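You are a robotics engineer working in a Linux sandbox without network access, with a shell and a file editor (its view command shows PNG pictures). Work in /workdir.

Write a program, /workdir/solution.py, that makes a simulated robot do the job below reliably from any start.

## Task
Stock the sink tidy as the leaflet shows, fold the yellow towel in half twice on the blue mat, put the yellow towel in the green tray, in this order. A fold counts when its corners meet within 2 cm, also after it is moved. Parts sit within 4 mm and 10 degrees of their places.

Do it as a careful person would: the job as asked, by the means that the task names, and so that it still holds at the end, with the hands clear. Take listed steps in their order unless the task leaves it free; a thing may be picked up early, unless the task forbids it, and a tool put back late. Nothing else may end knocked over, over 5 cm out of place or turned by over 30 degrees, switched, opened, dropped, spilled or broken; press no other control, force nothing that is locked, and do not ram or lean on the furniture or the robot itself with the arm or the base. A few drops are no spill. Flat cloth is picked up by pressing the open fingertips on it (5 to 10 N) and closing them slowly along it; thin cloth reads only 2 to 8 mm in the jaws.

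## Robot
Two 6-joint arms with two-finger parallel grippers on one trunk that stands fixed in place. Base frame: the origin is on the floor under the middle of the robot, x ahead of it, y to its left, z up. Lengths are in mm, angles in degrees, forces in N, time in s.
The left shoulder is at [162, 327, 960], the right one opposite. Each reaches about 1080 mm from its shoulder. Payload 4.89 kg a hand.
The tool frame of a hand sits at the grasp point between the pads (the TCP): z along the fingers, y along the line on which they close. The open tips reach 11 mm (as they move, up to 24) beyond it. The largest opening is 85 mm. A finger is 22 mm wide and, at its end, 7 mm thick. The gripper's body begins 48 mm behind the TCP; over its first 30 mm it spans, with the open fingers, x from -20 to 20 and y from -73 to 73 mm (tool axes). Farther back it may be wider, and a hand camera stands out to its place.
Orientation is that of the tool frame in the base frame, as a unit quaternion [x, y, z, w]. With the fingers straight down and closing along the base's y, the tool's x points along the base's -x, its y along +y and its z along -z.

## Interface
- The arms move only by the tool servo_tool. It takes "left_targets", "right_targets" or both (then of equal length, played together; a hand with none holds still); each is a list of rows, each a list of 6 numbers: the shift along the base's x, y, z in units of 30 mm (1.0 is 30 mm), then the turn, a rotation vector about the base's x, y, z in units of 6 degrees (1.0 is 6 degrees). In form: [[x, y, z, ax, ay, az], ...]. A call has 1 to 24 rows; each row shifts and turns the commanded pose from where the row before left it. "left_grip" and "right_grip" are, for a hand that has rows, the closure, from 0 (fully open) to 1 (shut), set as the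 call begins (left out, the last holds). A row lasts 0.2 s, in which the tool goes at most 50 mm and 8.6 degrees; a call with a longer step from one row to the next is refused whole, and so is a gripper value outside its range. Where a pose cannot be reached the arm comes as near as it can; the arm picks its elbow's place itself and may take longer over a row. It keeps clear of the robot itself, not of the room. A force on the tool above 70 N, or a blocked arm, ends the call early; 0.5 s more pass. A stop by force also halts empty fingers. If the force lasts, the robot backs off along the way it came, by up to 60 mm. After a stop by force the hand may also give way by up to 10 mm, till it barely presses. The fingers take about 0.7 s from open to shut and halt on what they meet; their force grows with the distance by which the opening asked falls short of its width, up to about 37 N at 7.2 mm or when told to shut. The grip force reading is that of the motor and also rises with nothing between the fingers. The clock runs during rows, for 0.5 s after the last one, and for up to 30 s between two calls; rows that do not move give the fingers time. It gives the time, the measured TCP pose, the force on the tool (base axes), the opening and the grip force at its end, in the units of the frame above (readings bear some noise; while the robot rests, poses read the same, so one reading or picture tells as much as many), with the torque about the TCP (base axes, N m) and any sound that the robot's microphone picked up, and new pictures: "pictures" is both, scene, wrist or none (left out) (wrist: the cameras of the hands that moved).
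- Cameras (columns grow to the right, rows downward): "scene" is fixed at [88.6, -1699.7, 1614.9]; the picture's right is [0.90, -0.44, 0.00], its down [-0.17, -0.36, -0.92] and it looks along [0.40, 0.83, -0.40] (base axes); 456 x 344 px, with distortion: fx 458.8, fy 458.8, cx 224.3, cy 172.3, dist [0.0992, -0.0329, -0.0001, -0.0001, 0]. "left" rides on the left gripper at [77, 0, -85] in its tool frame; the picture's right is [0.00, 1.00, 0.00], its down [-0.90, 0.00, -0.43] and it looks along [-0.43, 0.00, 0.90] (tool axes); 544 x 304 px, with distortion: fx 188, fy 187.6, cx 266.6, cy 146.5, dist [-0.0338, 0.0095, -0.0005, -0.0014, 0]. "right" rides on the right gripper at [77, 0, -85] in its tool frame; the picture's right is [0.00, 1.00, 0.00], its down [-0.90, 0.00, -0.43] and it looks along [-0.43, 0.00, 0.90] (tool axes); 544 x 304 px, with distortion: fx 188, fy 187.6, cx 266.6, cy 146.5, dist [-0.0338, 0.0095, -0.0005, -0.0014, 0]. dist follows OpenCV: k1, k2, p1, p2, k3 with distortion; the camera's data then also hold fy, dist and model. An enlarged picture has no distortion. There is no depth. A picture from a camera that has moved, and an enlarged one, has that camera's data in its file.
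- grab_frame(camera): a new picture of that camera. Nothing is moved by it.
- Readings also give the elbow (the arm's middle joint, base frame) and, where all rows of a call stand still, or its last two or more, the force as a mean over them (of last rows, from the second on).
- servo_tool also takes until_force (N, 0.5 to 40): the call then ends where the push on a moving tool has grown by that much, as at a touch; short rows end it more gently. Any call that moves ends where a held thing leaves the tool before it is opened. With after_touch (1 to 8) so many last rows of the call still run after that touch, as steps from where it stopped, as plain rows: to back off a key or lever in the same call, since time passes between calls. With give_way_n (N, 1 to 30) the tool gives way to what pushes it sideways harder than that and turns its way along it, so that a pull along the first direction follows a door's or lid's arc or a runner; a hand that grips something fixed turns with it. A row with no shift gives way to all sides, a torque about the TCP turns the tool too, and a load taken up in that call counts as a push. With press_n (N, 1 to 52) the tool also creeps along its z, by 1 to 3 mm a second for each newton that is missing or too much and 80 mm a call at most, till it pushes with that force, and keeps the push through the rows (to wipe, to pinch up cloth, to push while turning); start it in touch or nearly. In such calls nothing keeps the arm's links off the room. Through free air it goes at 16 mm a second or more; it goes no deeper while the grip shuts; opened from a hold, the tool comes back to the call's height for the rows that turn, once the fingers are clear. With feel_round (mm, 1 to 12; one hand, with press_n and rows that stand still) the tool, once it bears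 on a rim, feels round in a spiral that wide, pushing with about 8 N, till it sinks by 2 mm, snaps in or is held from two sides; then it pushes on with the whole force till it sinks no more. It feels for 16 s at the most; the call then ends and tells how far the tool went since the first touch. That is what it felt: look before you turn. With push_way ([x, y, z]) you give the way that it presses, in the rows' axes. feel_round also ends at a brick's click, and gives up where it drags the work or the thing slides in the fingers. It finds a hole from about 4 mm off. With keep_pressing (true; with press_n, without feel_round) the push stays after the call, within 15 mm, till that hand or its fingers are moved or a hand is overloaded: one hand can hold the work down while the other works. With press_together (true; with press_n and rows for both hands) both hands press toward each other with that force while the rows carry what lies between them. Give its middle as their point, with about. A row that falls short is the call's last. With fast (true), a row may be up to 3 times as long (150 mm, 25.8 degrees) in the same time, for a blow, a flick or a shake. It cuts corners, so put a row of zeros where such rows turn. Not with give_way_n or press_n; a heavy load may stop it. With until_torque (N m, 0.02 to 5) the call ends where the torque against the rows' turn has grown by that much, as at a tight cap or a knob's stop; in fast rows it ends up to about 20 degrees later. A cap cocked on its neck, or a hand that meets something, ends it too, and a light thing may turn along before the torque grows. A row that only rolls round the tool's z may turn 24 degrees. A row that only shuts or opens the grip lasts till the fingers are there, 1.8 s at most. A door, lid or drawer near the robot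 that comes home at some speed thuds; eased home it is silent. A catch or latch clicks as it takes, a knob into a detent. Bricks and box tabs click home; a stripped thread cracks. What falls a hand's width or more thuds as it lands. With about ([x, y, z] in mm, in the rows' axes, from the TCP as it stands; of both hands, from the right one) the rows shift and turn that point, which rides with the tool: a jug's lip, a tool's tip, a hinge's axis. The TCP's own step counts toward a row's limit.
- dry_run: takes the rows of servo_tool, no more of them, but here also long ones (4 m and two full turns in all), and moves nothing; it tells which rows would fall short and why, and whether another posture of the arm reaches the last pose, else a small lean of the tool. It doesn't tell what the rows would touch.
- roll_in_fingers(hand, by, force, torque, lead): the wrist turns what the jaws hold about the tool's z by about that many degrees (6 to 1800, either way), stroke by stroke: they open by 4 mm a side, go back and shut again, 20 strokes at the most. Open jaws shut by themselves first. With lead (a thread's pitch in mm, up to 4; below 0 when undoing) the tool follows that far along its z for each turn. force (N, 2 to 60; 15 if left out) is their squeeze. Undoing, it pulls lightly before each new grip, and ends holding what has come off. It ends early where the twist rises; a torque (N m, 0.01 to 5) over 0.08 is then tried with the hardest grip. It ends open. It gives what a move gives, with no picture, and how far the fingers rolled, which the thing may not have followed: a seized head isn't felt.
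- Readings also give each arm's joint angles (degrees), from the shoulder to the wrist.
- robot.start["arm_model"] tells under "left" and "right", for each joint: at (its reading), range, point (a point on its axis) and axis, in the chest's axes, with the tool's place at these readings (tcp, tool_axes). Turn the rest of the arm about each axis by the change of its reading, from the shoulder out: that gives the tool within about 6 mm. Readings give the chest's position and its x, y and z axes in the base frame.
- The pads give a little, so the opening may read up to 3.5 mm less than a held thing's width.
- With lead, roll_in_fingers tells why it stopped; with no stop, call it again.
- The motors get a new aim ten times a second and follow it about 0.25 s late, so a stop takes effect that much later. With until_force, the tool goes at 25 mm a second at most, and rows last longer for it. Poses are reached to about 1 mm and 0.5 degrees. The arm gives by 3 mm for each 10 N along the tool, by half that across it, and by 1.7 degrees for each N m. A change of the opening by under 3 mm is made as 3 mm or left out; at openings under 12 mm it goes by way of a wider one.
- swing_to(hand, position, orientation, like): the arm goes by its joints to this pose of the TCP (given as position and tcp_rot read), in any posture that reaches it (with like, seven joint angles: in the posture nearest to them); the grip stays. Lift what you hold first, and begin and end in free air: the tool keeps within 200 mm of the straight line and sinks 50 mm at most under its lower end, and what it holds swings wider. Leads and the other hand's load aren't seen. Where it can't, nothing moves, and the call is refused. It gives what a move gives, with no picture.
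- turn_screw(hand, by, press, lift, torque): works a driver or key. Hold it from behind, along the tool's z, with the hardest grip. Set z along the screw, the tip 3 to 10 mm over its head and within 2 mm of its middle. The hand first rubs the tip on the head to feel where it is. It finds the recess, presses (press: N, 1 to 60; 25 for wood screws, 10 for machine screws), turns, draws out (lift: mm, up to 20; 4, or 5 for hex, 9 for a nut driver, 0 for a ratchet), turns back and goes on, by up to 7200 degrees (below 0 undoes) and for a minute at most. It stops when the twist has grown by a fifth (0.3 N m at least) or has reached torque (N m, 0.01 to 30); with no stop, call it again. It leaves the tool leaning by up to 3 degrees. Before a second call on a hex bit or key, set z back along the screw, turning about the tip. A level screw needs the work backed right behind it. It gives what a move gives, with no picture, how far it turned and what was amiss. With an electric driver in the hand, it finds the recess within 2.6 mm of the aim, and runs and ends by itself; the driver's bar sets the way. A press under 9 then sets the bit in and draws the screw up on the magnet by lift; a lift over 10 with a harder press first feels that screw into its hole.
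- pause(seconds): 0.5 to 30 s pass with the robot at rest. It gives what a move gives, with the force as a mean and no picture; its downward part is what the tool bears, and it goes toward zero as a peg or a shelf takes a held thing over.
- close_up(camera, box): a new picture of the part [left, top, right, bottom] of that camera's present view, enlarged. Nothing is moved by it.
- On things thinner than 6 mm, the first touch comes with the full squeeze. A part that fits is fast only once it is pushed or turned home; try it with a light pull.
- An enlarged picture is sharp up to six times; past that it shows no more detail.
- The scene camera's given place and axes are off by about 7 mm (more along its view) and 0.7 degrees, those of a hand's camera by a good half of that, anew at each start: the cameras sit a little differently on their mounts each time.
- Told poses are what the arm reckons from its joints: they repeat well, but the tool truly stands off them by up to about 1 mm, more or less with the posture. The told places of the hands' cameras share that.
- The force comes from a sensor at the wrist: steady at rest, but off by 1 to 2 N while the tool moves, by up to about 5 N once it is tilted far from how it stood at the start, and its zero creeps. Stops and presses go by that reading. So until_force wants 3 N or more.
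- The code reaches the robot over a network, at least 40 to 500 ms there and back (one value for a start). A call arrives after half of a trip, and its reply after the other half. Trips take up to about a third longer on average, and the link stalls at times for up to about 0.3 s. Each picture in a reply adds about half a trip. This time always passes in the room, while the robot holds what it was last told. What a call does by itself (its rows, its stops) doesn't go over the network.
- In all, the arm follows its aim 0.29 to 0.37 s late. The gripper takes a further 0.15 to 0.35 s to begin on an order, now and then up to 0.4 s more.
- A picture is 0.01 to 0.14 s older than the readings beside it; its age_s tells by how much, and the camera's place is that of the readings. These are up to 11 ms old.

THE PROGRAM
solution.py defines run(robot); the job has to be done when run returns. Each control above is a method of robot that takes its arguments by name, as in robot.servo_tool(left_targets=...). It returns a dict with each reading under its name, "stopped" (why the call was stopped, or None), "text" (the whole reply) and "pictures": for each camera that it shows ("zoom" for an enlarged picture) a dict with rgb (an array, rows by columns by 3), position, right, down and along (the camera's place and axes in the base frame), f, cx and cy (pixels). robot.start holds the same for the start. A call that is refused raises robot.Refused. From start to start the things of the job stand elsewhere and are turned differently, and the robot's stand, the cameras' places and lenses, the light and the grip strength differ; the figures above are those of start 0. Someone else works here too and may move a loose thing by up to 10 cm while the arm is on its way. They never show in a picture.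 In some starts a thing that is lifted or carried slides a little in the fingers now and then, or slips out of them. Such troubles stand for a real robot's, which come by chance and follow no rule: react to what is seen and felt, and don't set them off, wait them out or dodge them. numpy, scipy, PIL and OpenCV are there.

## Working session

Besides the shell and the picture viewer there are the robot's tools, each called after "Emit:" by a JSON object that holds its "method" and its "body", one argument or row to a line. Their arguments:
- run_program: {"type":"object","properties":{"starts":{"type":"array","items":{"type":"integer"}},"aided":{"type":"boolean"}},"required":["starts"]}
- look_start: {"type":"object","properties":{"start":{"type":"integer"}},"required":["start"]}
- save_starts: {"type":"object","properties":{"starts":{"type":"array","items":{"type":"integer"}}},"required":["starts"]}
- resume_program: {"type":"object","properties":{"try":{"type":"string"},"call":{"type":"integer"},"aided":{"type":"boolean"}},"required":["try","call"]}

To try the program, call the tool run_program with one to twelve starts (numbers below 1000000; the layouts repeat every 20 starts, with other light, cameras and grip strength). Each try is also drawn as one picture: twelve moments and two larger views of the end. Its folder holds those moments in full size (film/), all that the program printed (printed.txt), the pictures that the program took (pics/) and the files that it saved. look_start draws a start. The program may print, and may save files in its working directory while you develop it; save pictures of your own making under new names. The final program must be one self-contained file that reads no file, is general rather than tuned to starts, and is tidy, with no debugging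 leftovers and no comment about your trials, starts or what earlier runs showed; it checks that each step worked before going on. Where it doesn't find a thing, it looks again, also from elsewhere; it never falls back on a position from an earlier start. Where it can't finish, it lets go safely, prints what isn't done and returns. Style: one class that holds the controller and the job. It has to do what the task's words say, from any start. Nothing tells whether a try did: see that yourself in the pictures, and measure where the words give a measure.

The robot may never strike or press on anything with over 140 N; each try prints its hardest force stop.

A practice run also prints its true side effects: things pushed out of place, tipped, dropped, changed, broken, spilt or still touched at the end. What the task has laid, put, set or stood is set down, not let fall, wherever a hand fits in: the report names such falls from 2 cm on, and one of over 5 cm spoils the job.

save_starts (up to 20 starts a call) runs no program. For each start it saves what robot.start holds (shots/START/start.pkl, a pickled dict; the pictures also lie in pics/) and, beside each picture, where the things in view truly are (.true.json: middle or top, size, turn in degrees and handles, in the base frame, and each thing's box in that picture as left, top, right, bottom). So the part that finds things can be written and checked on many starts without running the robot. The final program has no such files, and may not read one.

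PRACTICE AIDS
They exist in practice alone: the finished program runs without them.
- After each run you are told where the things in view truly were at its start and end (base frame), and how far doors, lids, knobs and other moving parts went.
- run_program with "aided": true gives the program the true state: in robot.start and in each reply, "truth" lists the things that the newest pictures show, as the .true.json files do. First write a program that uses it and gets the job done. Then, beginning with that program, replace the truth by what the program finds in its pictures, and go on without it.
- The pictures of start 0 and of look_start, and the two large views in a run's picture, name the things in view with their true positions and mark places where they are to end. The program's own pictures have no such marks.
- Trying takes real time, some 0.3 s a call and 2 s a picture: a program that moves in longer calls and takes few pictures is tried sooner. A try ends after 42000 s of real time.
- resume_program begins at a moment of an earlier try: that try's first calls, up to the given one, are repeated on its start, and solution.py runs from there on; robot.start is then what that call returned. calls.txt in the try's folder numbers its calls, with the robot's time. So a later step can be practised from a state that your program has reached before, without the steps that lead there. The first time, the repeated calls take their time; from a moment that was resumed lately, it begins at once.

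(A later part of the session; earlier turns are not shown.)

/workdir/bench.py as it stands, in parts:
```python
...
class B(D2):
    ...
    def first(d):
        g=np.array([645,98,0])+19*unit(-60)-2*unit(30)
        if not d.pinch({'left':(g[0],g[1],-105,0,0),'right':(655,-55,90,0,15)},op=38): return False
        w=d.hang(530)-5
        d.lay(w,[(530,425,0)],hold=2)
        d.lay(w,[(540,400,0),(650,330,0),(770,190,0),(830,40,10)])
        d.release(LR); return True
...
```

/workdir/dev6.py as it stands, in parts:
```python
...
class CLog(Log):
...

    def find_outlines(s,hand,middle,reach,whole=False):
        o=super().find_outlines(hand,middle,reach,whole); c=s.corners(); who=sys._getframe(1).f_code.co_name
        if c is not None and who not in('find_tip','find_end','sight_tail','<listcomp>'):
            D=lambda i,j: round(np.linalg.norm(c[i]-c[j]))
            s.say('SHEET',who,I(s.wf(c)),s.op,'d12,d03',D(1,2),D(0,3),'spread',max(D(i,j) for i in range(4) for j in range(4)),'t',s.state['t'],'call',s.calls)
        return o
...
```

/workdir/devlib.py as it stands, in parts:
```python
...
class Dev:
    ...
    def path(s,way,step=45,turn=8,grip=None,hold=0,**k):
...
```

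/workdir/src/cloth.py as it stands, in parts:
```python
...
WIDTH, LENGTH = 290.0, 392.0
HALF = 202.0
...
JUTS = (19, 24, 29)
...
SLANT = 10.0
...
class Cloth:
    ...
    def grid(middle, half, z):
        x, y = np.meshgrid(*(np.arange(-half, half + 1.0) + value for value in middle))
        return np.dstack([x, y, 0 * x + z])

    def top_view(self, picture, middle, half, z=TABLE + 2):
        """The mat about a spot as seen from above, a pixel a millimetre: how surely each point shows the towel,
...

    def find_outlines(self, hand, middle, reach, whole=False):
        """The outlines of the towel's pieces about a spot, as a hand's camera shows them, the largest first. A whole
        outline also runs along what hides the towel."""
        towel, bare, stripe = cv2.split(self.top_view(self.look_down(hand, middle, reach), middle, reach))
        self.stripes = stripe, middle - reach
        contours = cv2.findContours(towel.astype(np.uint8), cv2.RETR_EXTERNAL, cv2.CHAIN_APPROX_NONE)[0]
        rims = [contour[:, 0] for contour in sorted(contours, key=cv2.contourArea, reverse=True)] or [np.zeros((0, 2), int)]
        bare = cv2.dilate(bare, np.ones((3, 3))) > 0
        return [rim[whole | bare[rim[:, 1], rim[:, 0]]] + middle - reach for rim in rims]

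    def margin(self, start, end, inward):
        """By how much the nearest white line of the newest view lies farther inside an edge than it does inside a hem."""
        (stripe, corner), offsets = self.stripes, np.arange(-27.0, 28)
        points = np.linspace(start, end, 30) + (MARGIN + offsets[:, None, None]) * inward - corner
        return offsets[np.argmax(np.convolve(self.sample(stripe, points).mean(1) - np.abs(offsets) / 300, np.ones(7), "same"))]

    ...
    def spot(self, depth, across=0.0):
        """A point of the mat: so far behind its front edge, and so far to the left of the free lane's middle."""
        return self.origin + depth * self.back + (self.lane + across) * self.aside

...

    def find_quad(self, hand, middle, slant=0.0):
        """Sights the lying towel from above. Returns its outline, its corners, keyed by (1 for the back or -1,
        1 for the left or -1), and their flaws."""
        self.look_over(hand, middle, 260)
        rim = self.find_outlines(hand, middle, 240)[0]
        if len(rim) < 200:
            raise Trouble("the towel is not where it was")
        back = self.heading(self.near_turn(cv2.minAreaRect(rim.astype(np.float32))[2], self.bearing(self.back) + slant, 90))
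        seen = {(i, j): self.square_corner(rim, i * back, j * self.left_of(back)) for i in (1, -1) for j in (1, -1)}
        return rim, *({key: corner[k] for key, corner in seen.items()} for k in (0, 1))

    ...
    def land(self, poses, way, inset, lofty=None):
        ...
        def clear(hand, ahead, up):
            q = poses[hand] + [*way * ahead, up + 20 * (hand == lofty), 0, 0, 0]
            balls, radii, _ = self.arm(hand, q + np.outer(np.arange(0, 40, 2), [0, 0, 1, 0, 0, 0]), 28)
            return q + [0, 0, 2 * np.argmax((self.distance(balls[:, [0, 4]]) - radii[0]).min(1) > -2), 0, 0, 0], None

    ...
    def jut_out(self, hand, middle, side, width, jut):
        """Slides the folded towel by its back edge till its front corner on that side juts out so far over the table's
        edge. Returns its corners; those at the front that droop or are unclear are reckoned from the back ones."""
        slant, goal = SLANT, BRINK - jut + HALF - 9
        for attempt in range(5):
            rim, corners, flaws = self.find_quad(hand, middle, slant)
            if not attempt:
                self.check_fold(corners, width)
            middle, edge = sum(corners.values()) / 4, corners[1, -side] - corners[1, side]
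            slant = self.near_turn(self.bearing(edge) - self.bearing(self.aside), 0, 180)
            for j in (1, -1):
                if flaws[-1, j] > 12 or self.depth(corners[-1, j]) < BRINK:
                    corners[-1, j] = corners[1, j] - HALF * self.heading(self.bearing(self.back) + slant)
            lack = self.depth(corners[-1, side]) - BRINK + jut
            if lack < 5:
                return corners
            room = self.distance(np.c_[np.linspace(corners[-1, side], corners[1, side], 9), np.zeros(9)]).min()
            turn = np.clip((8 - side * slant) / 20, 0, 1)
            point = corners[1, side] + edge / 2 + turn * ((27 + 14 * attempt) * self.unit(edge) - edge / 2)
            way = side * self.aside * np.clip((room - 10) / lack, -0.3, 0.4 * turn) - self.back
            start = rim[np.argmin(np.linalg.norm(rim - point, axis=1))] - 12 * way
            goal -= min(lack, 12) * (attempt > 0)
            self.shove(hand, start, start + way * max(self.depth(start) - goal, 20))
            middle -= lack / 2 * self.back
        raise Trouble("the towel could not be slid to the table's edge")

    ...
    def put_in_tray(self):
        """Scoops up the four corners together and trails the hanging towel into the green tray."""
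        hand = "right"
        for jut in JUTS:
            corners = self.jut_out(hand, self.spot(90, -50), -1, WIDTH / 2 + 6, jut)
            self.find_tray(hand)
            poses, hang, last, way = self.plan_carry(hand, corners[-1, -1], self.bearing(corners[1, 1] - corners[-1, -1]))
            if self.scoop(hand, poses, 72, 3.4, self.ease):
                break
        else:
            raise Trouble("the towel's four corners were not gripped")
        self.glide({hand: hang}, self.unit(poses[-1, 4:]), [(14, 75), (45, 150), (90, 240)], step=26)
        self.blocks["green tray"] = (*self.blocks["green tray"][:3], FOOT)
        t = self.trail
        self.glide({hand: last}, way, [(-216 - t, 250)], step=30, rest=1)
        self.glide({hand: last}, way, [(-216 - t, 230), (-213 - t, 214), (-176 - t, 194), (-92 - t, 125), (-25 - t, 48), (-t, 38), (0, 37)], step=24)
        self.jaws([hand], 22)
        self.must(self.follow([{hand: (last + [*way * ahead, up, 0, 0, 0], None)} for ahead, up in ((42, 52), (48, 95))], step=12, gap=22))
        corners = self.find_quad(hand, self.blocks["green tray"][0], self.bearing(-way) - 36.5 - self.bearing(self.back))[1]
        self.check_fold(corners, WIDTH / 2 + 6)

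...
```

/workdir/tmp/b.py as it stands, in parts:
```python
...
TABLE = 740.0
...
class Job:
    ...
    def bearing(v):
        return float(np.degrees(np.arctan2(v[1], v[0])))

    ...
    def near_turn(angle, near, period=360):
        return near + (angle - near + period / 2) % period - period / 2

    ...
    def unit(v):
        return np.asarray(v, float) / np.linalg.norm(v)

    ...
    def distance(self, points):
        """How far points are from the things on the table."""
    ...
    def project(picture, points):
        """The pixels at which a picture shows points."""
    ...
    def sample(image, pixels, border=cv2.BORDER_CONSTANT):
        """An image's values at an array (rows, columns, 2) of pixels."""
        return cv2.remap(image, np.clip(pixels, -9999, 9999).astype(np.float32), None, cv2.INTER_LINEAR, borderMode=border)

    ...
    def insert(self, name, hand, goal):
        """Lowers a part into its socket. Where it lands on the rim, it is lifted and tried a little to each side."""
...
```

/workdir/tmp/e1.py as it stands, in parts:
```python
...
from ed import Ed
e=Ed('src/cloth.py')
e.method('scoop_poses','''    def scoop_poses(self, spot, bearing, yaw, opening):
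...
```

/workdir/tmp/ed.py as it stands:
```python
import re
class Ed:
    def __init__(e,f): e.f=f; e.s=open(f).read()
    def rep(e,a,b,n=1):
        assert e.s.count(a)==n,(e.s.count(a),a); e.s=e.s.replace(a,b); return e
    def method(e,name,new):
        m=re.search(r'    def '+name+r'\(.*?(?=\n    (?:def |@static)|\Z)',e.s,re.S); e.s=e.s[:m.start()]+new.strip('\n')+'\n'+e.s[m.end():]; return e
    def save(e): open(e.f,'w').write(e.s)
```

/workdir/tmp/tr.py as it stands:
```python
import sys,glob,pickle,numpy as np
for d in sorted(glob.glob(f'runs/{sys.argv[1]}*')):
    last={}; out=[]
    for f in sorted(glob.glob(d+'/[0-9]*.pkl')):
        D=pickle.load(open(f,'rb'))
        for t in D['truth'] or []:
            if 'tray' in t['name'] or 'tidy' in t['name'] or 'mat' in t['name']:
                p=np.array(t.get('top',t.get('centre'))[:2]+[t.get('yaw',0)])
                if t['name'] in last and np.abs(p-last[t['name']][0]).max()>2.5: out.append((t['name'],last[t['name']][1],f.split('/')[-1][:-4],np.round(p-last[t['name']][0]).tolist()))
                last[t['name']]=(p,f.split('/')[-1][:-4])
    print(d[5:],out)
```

View /workdir/tmp/m.png

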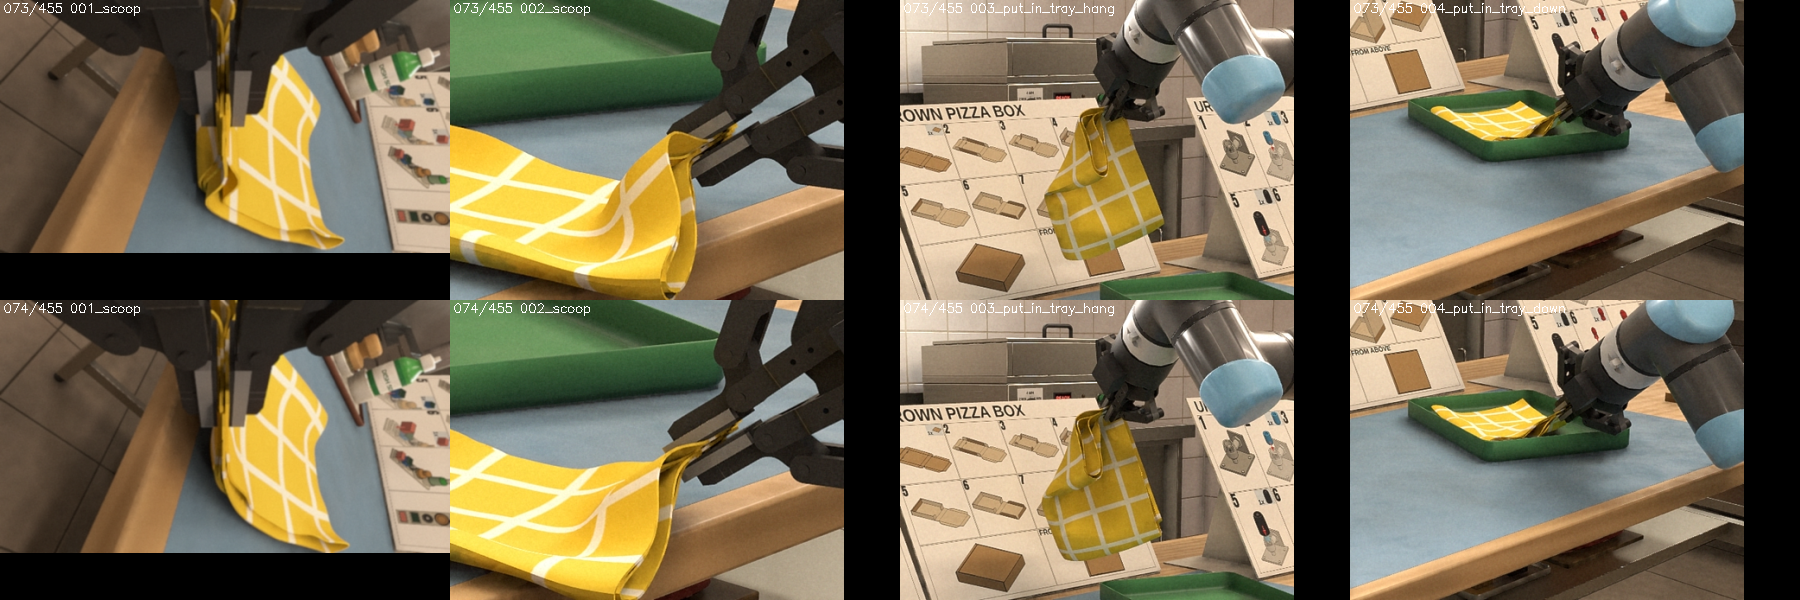

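```bash
cd /workdir; cp tmp/solution_071.py solution.py
grep -n -A4 "SHEET find_quad" runs/071_start448/log.txt | tail -8 | cut -c1-200; grep -n -A1 "SHEET find_quad" runs/071_start453/log.txt | cut -c1-200 | tail -8; ls runs/071_start448 | tail -12; cat tmp/mg.py; cat src/sight.py | sed -n 1,110p
```

```text
390- pic 050_find_trayr call 278
391-TRAY [([0, 0], 0.4, [280, 209]), ([-1, 1], 0.2, [277, 210])]
--
408:SHEET find_quad [[115, -495, 12], [116, -500, 4], [116, -499, 6], [121, -499, 14]] 0.27 d12,d03 2 7 spread 11 t 479.3 call 292
409-QUAD put_in_tray [[260, -287, 3], [315, -429, 2], [57, -364, 3], [88, -545, 29]]
410-PEEK layoff [[115, -495, 12], [116, -500, 4], [116, -499, 6], [121, -499, 14]] 0.27
411-LAYOFF NoneType: None 
412-  mv travel 482.8 {'r': [430, -470, 1090, 0, 0, 0]} [('r', [256, 112])] ap 332 err [0.9] gap [27.5, 85.3] 
253:SHEET find_quad [[-21, -147, 10], [-29, -136, 0], [-30, -140, 1], [-19, -148, 9]] 0.26 d12,d03 4 2 spread 18 t 319.1 call 183
254-QUAD jut_out [[141, 41, 3], [174, -105, 4], [-64, -6, 7], [-28, -152, 5]]
--
262:SHEET find_quad [[-43, -137, -11], [-39, -128, -24], [-41, -132, -24], [-42, -138, -10]] 0.24 d12,d03 4 2 spread 17 t 328.8 call 189
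263-QUAD jut_out [[131, 37, 1], [151, -112, 5], [-45, 13, 10], [-30, -138, 8]]
--
276:SHEET find_quad [[-49, -126, -8], [-42, -123, -21], [-41, -122, -19], [-44, -128, -5]] 0.25 d12,d03 2 6 spread 17 t 349.8 call 200
277-QUAD jut_out [[131, 38, 2], [150, -112, 4], [-41, 19, 9], [-29, -133, 17]]
051_scoop.png
052_put_in_tray_hang.png
053_put_in_tray_down.png
054_find_quadr.pkl
055_layoff.png
calls.txt
film
film.png
log.txt
pics
printed.txt
solution.py
# margins of the towel in the tray: tail side (along a, b) and open side
import sys,glob,pickle,re,ast,numpy as np
sys.path[:0]=['/workdir','/workdir/src']
from tidy import *
from cloth import *
class J(Motion,Sight,Tidy,Cloth): pass
for run in sys.argv[1:]:
  for d in sorted(glob.glob(f'runs/{run}*')):
    L=open(d+'/log.txt').read().split('\n'); tq=[l for l in L if l.startswith('QUAD put')]
    if not tq: continue
    D=pickle.load(open(sorted(glob.glob(d+'/[0-9]*.pkl'))[-1],'rb')); j=J(); vars(j).update(D['me']); t=[t for t in D['truth'] if t['name']=='linen tray'][0]
    c1=np.array([t for t in D['truth'] if t['name']=='yellow towel'][0]['own_corners'])[1,:2]
    q=np.array(ast.literal_eval(re.search(r'(\[\[.*?\]\])',tq[0])[1]))[:,:2]; W=j.spot(0)+q[:,:1]*j.back+q[:,1:]*j.aside-t['top'][:2]
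    u=j.heading(j.blocks['green tray'][1]); A=np.array([u,j.left_of(u)]); W=W@A.T; W*=-np.sign(A@(c1-t['top'][:2]))
    print(d[5:8],d[-3:],'tail',np.round([132,99.5]-W.max(0)),'open',np.round([132,99.5]+W.min(0)))
import itertools
import cv2
from motion import *

# Colours as the hand cameras show them; several for one name cover shade and glare.
COLOURS = {
    "mat": [(105, 122, 130), (110, 140, 165), (62, 72, 72), (200, 220, 232)],
    "brown": [(108, 63, 43), (48, 27, 19), (165, 100, 72), (130, 92, 80)],
    "white": [(165, 146, 122), (95, 85, 72), (190, 184, 175), (205, 187, 160)],
    "wood": [(180, 128, 74), (120, 82, 46), (240, 190, 125)],
    "yellow": [(185, 145, 28), (110, 82, 10), (250, 222, 75)],
    "green": [(58, 115, 52), (28, 52, 18), (100, 150, 95)],
    "moss": [(56, 79, 59), (32, 46, 35), (100, 125, 100)],
    "blue": [(50, 75, 115), (28, 36, 55)],
    "pink": [(240, 150, 128), (165, 92, 78), (254, 195, 172), (225, 180, 168), (250, 208, 186)],
    "glare": [(254, 246, 224), (254, 228, 205), (245, 242, 235)],
    "black": [(34, 30, 28), (58, 56, 56)],
}
# The parts in the leaflet's order: colours, the ratio of width to length if it is a block, the profile
# (height, radius or half length), the height of the fingertips and the width in the grip, its socket's
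# place along the tidy and rim height, and by how much rounded edges make the socket seem too near.
PARTS = {
    "bottle": (("green",), None, [(2, 22), (38, 22), (68, 22), (86, 22), (104, 11), (120, 11), (120, 3), (128, 3)], 62, 44, 109.6, 37, 0.8),
    "brush": (("wood",), None, [(0, 24.5), (22, 24.5), (23.5, 26), (30, 25), (33, 11), (43, 13), (49, 16.5), (61, 16)], 19, 49, 46.3, 21, 0.4),
    "stopper": (("black",), None, [(1, 15.5), (10, 18), (10, 7), (32, 7)], 18, 14, -12.1, 21, 0.6),
    "block": (("moss",), 2 / 3, [(0, 24), (34, 24), (42, 24)], 14.5, 48, -64.0, 22, 1.5),
    "soap": (("pink", "glare"), 1 / 2, [(2, 23.5), (38, 23.5)], 19, 48, -115.0, 22, 0.6),
}
FINGER = (77, 70, 63)
FOOT = TABLE + 4
SEAT = FOOT + 7


class Sight:
    @staticmethod
    def project(picture, points):
        """The pixels at which a picture shows points."""
        seen = (np.asarray(points, float) - picture["position"]) @ np.c_[picture["right"], picture["down"], picture["along"]]
        depth = np.maximum(seen[..., 2], 1.0)
        x, y = seen[..., 0] / depth, seen[..., 1] / depth
        if picture.get("dist") is not None:
            k1, k2, p1, p2, k3 = picture["dist"]
            r2 = np.minimum(x * x + y * y, 4.0)
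            gain = 1 + r2 * (k1 + r2 * (k2 + r2 * k3))
            x, y = x * gain + 2 * p1 * x * y + p2 * (r2 + 2 * x * x), y * gain + p1 * (r2 + 2 * y * y) + 2 * p2 * x * y
        return np.stack([picture["f"] * x + picture["cx"], picture.get("fy", picture["f"]) * y + picture["cy"]], -1)

    @staticmethod
    def sample(image, pixels, border=cv2.BORDER_CONSTANT):
        """An image's values at an array (rows, columns, 2) of pixels."""
        return cv2.remap(image, np.clip(pixels, -9999, 9999).astype(np.float32), None, cv2.INTER_LINEAR, borderMode=border)

    @staticmethod
    def lines(*strokes, pitch=2.0):
        """Points along strokes (lists of corners), and the stroke's direction at each."""
        points, ways = [], []
        for stroke in strokes:
            stroke = np.asarray(stroke, float)
            for a, b in zip(stroke, stroke[1:]):
                length = max(np.linalg.norm(b - a), 1e-6)
                count = max(1, round(length / pitch))
                points += list(a + np.outer((np.arange(count) + 0.5) / count, b - a))
                ways += [(b - a) / length] * count
        return np.array(points), np.array(ways)

    @staticmethod
    def placed(points, places):
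        """A thing's own points in the base frame, for each of its places [x, y, yaw]."""
        places = np.atleast_2d(places)
        c, s = np.cos(np.radians(places[:, 2:3])), np.sin(np.radians(places[:, 2:3]))
        x, y, z = np.asarray(points, float).T
        return np.stack([places[:, :1] + c * x - s * y, places[:, 1:2] + s * x + c * y, 0 * c + z], -1)

    def contrast(self, picture, outline, put, tries, blur):
        """How well an outline (points, directions) lies on a picture's edges, seen with a blur of so many mm.
        put(points, tries) places the points for each row of parameters."""
        points, ways = outline
        pixels = self.project(picture, put(points, tries))
        middle = tries[[len(tries) // 2]]
        along = self.project(picture, put(points + ways, middle))[0] - self.project(picture, put(points, middle))[0]
        lengths = np.maximum(np.linalg.norm(along, axis=1), 1e-6)
        reach = max(1.0, blur * np.median(lengths))
        normals = reach * along[:, ::-1] * [1, -1] / lengths[:, None]
        soft = cv2.GaussianBlur(np.log(picture["rgb"].astype(np.float32) + 12), (0, 0), max(0.8, reach / 2))
        a, b = (self.sample(soft, pixels + side * normals, cv2.BORDER_REPLICATE) for side in (1, -1))
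        return ((np.sqrt(np.linalg.norm(a - b, axis=-1) + 0.03) - 0.33) * self.sample(picture["clear"], pixels)).mean(1)

    def snap(self, picture, outline, put, start, spans):
        """The parameters within about `spans` of `start` that lay an outline best on the edges, and its contrast."""
        steps = [np.linspace(-span, span, 7) if span else [0.0] for span in spans]
        grid = np.stack(np.meshgrid(*steps), -1).reshape(-1, len(spans))
        best = np.array(start, float)
        for shrink in 0.5 ** np.arange(int(np.log2(spans[0] / 0.2)) + 1):
            tries = best + grid * shrink
            scores = self.contrast(picture, outline, put, tries, spans[0] * shrink / 4)
            best = tries[np.argmax(scores)]
        return best, scores.max()

    def calibrate(self, hand):
        """Finds how the camera sits off its given place by where it shows the pads of the open fingers."""
        rot, tcp = self.tool(hand)
        inner = self.state[hand + "_finger_gap"] / 2 + 0.2
        strokes = []
        for y, thick in ((inner, 6.15), (-inner, -6.15)):
            strokes += [[(-11.35, y, -22), (-11.35, y, 4)], [(-5, y, 10.8), (5, y, 10.8)],
                        [(11.35, y + thick, -22), (11.35, y + thick, 4)]]
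            strokes += [[(10, y + 0.25 * thick, 8.15), (10, y + 0.85 * thick, 8.15)]] * 5
        outline = self.lines(*strokes, pitch=1.0)
        picture = self.look(hand, rot.apply([(15, 58, 20), (15, -58, 20), (0, 0, -45)]) + tcp, raw=True)
```

```bash
cd /workdir; cat > tmp/chk.py <<'E'
# outlines and check_fold measures of all saved find_quad pictures
import sys,glob,pickle,re,ast,numpy as np
sys.path[:0]=['/workdir','/workdir/src']
from tidy import *
from cloth import *
class J(Motion,Sight,Tidy,Cloth):
    def look_over(s,*a): pass
    def look_down(s,*a): return s.pic
def load(f):
    D=pickle.load(open(f,'rb')); j=J(); vars(j).update(D['me']); j.pic=D['pic']; j.state=D['state']; j.T={t['name']:t for t in D['truth']}; return j
if __name__=='__main__':
    ims=[]
    for f in sys.argv[1:]:
        j=load(f); m=np.array(j.T['yellow towel']['centre'][:2]); tv=j.top_view(j.pic,m,170)
        rgb=j.sample(j.pic['rgb'],j.project(j.pic,j.grid(m,170,TABLE+2)))[:,:,::-1].copy()
        for c in j.T['yellow towel']['own_corners']: cv2.circle(rgb,tuple(int(x) for x in np.array(c[:2])-m+170),2,(0,0,255),-1)
        ims.append(np.vstack([rgb,(tv*255).astype(np.uint8)]))
    cv2.imwrite('tmp/m.png',np.hstack(ims))
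E
python3 tmp/chk.py runs/071_start448/054_find_quadr.pkl $(ls runs/071_start453/*find_quadr.pkl | tail -1) $(ls runs/071_start455/*find_quadr.pkl | tail -1) $(ls runs/071_start441/*find_quadr.pkl | tail -1) $(ls runs/071_start444/*find_quadr.pkl | tail -1)
```

```text
(no output)
```

View /workdir/tmp/m.png

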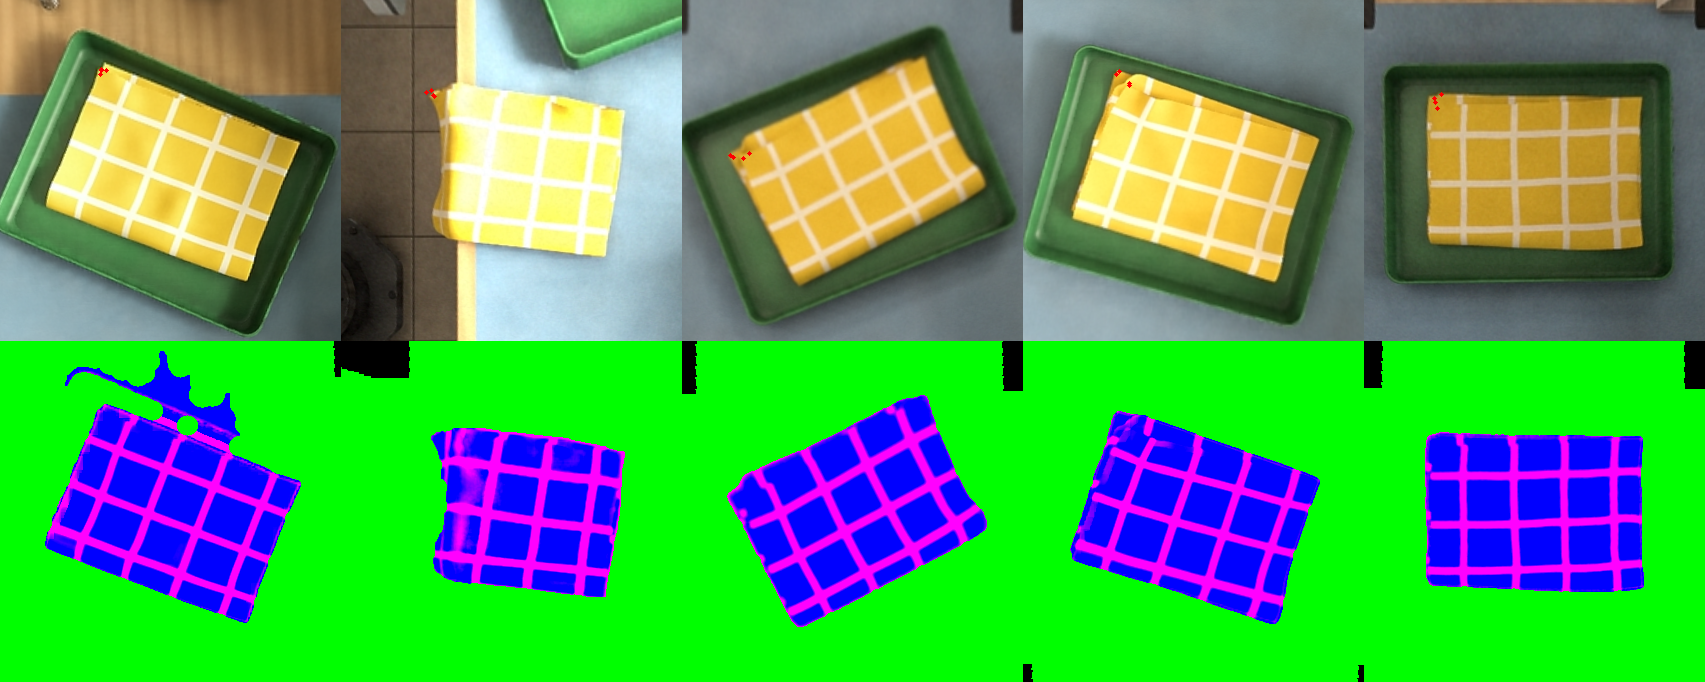

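```bash
cd /workdir; sed -n '/039_find_quadr/,/043_calib/p' runs/071_start455/log.txt | grep -v '^   press' | cut -c1-230; python3 tmp/tr.py 071 2>&1 | tail -14
```

```text
 pic 039_find_quadr call 143
SHEET find_quad [[-43, 150, -9], [3, -142, 3], [1, -145, 13], [-42, 138, -5]] 0.51 d12,d03 11 13 spread 299 t 252.2 call 143
QUAD jut_out [[156, 183, 1], [202, -113, 2], [-48, 150, 8], [-2, -145, 5]]
  mv travel 256.8 {'r': [430, -470, 1090, 0, 0, 0]} [('r', [265, 107])] ap 333 err [0.5] gap [28.4, 84.8] 
  mv travel 260.2 {'l': [575, 112, 809, 9, 8, -51]} [('l', [60, 348])] ap 332 err [0.4] gap [56.4, 84.8] 
  mv scoop 262.9 {'l': [589, 77, 729, 9, 8, -51]} [('l', [-13, 408])] ap 451 err [0.8] gap [56.4, 84.8] 
  mv scoop 265.1 {'l': [596, 76, 766, 9, 8, -51]} [('l', [-14, 406])] ap 449 err [0.6] gap [56.4, 84.8] 
  jaws 0 [(2.8, 36.9)]
SHOT scoop [[-28, 132, 39], [3, -142, 3], [1, -145, 13], [-29, 127, 37]] [('l', 0, [1, 0, -24]), ('l', 3, [3, -1, -19])] 2.8 [-23, 113, 25] t 267.4 call 149
  mv travel 271.9 {'r': [759, 122, 821, 9, 0, -2]} [('r', [47, 27])] ap 83 err [1.1] gap [2.8, 50.0] 
 pic 041_fold_twicer call 151
END fold_twice r ([154, 180], 1) []
  mv travel 273.4 {'r': [757, 120, 791, 9, 0, -2]} [('r', [31, 27])] ap 63 err [0.9] gap [2.8, 50.0] 
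  mv pinch 275.0 {'r': [757, 120, 759, 9, 0, -2]} [('r', [26, 35])] ap 49 err [0.4] gap [2.8, 50.0] 
  mv pinch 276.1 {'r': [757, 120, 741, 9, 0, -2]} [('r', [18, 38])] ap 44 err [0.8] gap [2.8, 50.0] 
  mv pinch 289.8 {'r': [761, 99, 745, 9, 1, -6]} [('r', [38, 39])] ap 50 err [4.0] gap [2.8, 6.8] 
PINCH (2, 50) {'r': ([141, 135, 0], [9, 1, -6], 6.8)} t 289.8 call 163
  mv follow 294.0 {'l': [619, -109, 797, 9, 0, 0], 'r': [789, -72, 797, 9, -11, -5]} [('l', [23, 151]), ('r', [31, 34])] ap 18 err [0.5, 1.5] gap [2.4, 6.4] 
  mv follow 296.2 {'l': [625, -155, 753, 9, 0, 0], 'r': [796, -115, 753, 9, -11, -5]} [('l', [68, 120]), ('r', [6, 51])] ap 28 err [2.2, 0.3] gap [2.4, 6.8] 
  jaws 28 [(27.6, 0.0), (27.6, 0.1)]
  mv follow 301.9 {'l': [632, -203, 850, 9, 0, 0], 'r': [803, -163, 830, 9, -11, -4]} [('l', [71, 66]), ('r', [-1, 69])] ap 25 err [3.8, 0.7] gap [27.6, 27.6] 
PEEK landed [[5, -153, 10], [6, -146, 0], [2, -150, 2], [10, -154, 9]] 0.26
  mv travel 306.5 {'l': [430, 470, 1090, 0, 0, 0]} [('l', [145, 67])] ap 28 err [0.9] gap [27.6, 27.6] 
  mv travel 310.1 {'r': [710, -65, 1000, -90, 0, 0]} [('r', [70, 68])] ap 381 err [0.4] gap [27.6, 85.2] 
 pic 043_calibrater call 171
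071_start441 []
071_start442 []
071_start444 []
071_start445 []
071_start446 []
071_start447 []
071_start448 []
071_start449 []
071_start451 []
071_start453 []
071_start455 [('linen tray', '041_fold_twicer', '043_calibrater', [4.0, -16.0, 2.0]), ('green tray', '037_sight_taill', '043_calibrater', [4.0, -16.0, 2.0])]
071_start459 []
```

```bash
cd /workdir; cat > tmp/e2.py <<'E'
import sys; sys.path.insert(0,'tmp')
from ed import Ed
e=Ed('src/cloth.py')
e.rep('''    def find_outlines(self, hand, middle, reach, whole=False):
        """The outlines of the towel's pieces about a spot, as a hand's camera shows them, the largest first. A whole
        outline also runs along what hides the towel."""
        towel, bare, stripe = cv2.split(self.top_view(self.look_down(hand, middle, reach), middle, reach))
''','''    def find_outlines(self, hand, middle, reach, whole=False, in_tray=False):
        """The outlines of the towel's pieces about a spot, as a hand's camera shows them, the largest first. A whole
        outline also runs along what hides the towel."""
        towel, bare, stripe = cv2.split(self.top_view(self.look_down(hand, middle, reach), middle, reach))
        if in_tray:
            towel *= self.distance(self.grid(middle, reach, 0)) < -4
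''')
e.rep("def find_quad(self, hand, middle, slant=0.0):","def find_quad(self, hand, middle, slant=0.0, in_tray=False):")
e.rep("rim = self.find_outlines(hand, middle, 240)[0]","rim = self.find_outlines(hand, middle, 240, in_tray=in_tray)[0]")
e.rep("            if not attempt:\n                self.check_fold","            if not attempt and jut == JUTS[0]:\n                self.check_fold")
e.rep("self.bearing(-way) - 36.5 - self.bearing(self.back))[1]","self.bearing(-way) - 36.5 - self.bearing(self.back), True)[1]")
e.rep("min(1) > -2)","min(1) > 2)")
e.save()
e=Ed('dev6.py')
e.rep("def find_outlines(s,hand,middle,reach,whole=False):\n        o=super().find_outlines(hand,middle,reach,whole)","def find_outlines(s,hand,middle,reach,whole=False,**k):\n        o=super().find_outlines(hand,middle,reach,whole,**k)")
e.save()
E
python3 tmp/e2.py; cat > tmp/chk2.py <<'E'
from chk import *
for run in sys.argv[1:]:
  for d in sorted(glob.glob(f'runs/{run}_start*')):
    L=open(d+'/log.txt').read().split('\n'); seen=set(); out=[]
    for i,l in enumerate(L):
        if not l.startswith('QUAD') or 'flatten' in l: continue
        name=L[i-2].split()[1]; j=load(f'{d}/{name}.pkl'); c=np.array(j.T['yellow towel']['own_corners']); op=j.T['yellow towel']['lies_open']
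        kind='tray' if 'put_in' in l else 'half' if op>0.4 else 'quar'
        if kind in seen: continue
        seen.add(kind); D=lambda a,b: np.linalg.norm(c[a]-c[b])
        if kind=='tray':
            m,a=j.blocks['green tray'][:2]; k=j.find_quad('right',m,j.near_turn(a,j.bearing(j.back),180)-j.bearing(j.back),True)[1]
        else: k=j.find_quad('right',j.spot(60,20) if kind=='half' else j.spot(90,-50),SLANT)[1]
        w=WIDTH+8 if kind=='half' else WIDTH/2+6
        corner, left, back = k[-1, -1], k[1, 1] - k[1, -1], k[1, -1] - k[-1, -1]
        mg=j.margin(corner, corner + 0.6 * left, j.unit(back)), j.margin(corner, corner + back, j.unit(left))
        A=np.array([j.unit(back),j.unit(left)]); t=(c[2]-c[1]) if kind=='half' else c[0]-c[1]
        out.append(f"{kind} m{int(mg[0]):3d},{int(mg[1]):3d} w{round(np.linalg.norm(left)-w):3d} l{round(np.linalg.norm(back)-HALF-7):4d} true {np.round(A@t[:2]).astype(int).tolist()!s:10} sp {round(max(D(1,2),D(0,3)) if kind=='half' else max(D(a,b) for a in range(4) for b in range(4))):2d}")
    print(d[5:8],d[-3:],' | '.join(out))
E
python3 tmp/chk2.py 070 071
```

```text
070 420 half m -1,  0 w  0 l  -6 true [3, -3]    sp 16 | quar m  5,  3 w  1 l   0 true [6, -9]    sp 22 | tray m  3,  7 w -5 l   4 true [1, -4]    sp 12
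070 421 half m  3,  0 w  2 l  -1 true [0, 0]     sp 10
070 423 half m  3,  0 w  0 l  -3 true [0, -3]    sp 13 | quar m  3,  4 w -2 l   0 true [5, -10]   sp 15 | tray m  9,  1 w-12 l  10 true [10, 4]    sp 13
070 425 half m -2,  0 w  1 l  -6 true [4, -3]    sp 14 | quar m  6,  2 w -2 l   1 true [5, -4]    sp 15 | tray m  4,  7 w  5 l   3 true [-3, 6]    sp 11
070 427 half m  4, -1 w  1 l  -1 true [-1, -1]   sp 13
070 428 half m  3,  0 w  0 l  -2 true [3, -3]    sp 11 | quar m  3,  7 w  0 l   0 true [1, 6]     sp 23
070 431 half m  3,  0 w  1 l   0 true [-1, -1]   sp 11 | quar m -1, 12 w 12 l  -3 true [-11, -3]  sp 19
070 433 half m  4,  0 w  1 l   1 true [-2, -5]   sp 15 | quar m  3,  2 w  0 l   5 true [-6, -5]   sp 13 | tray m  5,  6 w  3 l  12 true [-13, 13]  sp 21
070 435 half m  2,  0 w  0 l  -2 true [-5, 0]    sp 12 | quar m  2,  6 w  0 l   0 true [0, 8]     sp 19 | tray m  4,  9 w  2 l   5 true [-5, 11]   sp 17
070 436 half m  3,  0 w  0 l  -1 true [-5, -2]   sp 15 | quar m  2,  4 w -2 l   2 true [-7, 2]    sp 11 | tray m  4,  7 w  3 l   5 true [-10, 4]   sp 13
070 437 half m  2,  0 w  0 l  -1 true [0, 0]     sp 12 | quar m  2,  5 w -1 l   5 true [-6, 4]    sp 13 | tray m  4,  7 w  1 l   8 true [-7, 10]   sp 15
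070 439 half m  3,  0 w  2 l  -2 true [1, -3]    sp 15
071 441 half m  3, -1 w  0 l  -1 true [-5, -3]   sp 16 | quar m  2,  4 w  1 l  -1 true [-2, 3]    sp 12 | tray m  8, 10 w  3 l   5 true [16, 7]    sp 22
071 442 half m  3,  0 w  1 l  -4 true [2, -4]    sp 15 | quar m  3,  2 w -1 l   2 true [0, -7]    sp 13 | tray m  4,  6 w  3 l   9 true [1, 0]     sp 13
071 444 half m  4,  0 w  0 l   1 true [-7, 0]    sp 15 | quar m  3,  4 w -2 l   5 true [-8, 0]    sp 14 | tray m  8, 10 w  4 l   7 true [-4, 14]   sp 16
071 445 half m -1, -1 w  0 l  -5 true [12, 1]    sp 21 | quar m  4,  3 w  2 l  -1 true [5, -5]    sp 21 | tray m  4,  8 w  3 l   3 true [2, 2]     sp 11
071 446 half m  4,  0 w  0 l   0 true [-3, -4]   sp 10 | quar m  2,  1 w -1 l  -1 true [2, -5]    sp 12 | tray m  8,  2 w-13 l  -3 true [6, 4]     sp 10
071 447 half m  3, -1 w -1 l  -1 true [-5, 0]    sp 12 | quar m  4,  2 w -3 l   5 true [-11, 2]   sp 14 | tray m  5, 10 w  1 l   7 true [-4, 16]   sp 18
071 448 half m  1,  0 w  1 l  -2 true [1, -1]    sp 12 | quar m  2,  4 w -2 l   0 true [0, -5]    sp 11 | tray m  3,  7 w  1 l   5 true [1, 5]     sp 11
071 449 half m  4, -1 w  0 l  -1 true [-3, -3]   sp 12 | quar m  3,  1 w  1 l   3 true [0, -6]    sp 12 | tray m  8,  6 w  6 l   5 true [11, -1]   sp 14
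071 451 half m  3,  0 w  1 l  -1 true [-3, -2]   sp 10 | quar m  1,  4 w -1 l   2 true [-4, -6]   sp 11 | tray m  4,  6 w -2 l   4 true [-2, 4]    sp 12
071 453 half m  1,  1 w  3 l  -2 true [-1, -4]   sp 13 | quar m  3,  4 w  0 l  -1 true [6, -12]   sp 19
071 455 half m  2,  0 w  1 l  -3 true [-2, -3]   sp 13 | quar m  0,  4 w -1 l  -2 true [-2, -7]   sp 13 | tray m  9, 15 w  5 l   8 true [10, 8]    sp 24
071 459 half m  3,  1 w  1 l  -1 true [-1, -1]   sp 12 | quar m  2,  3 w -2 l  -1 true [2, -11]   sp 16 | tray m  5,  7 w  3 l   7 true [2, 2]     sp 13
```

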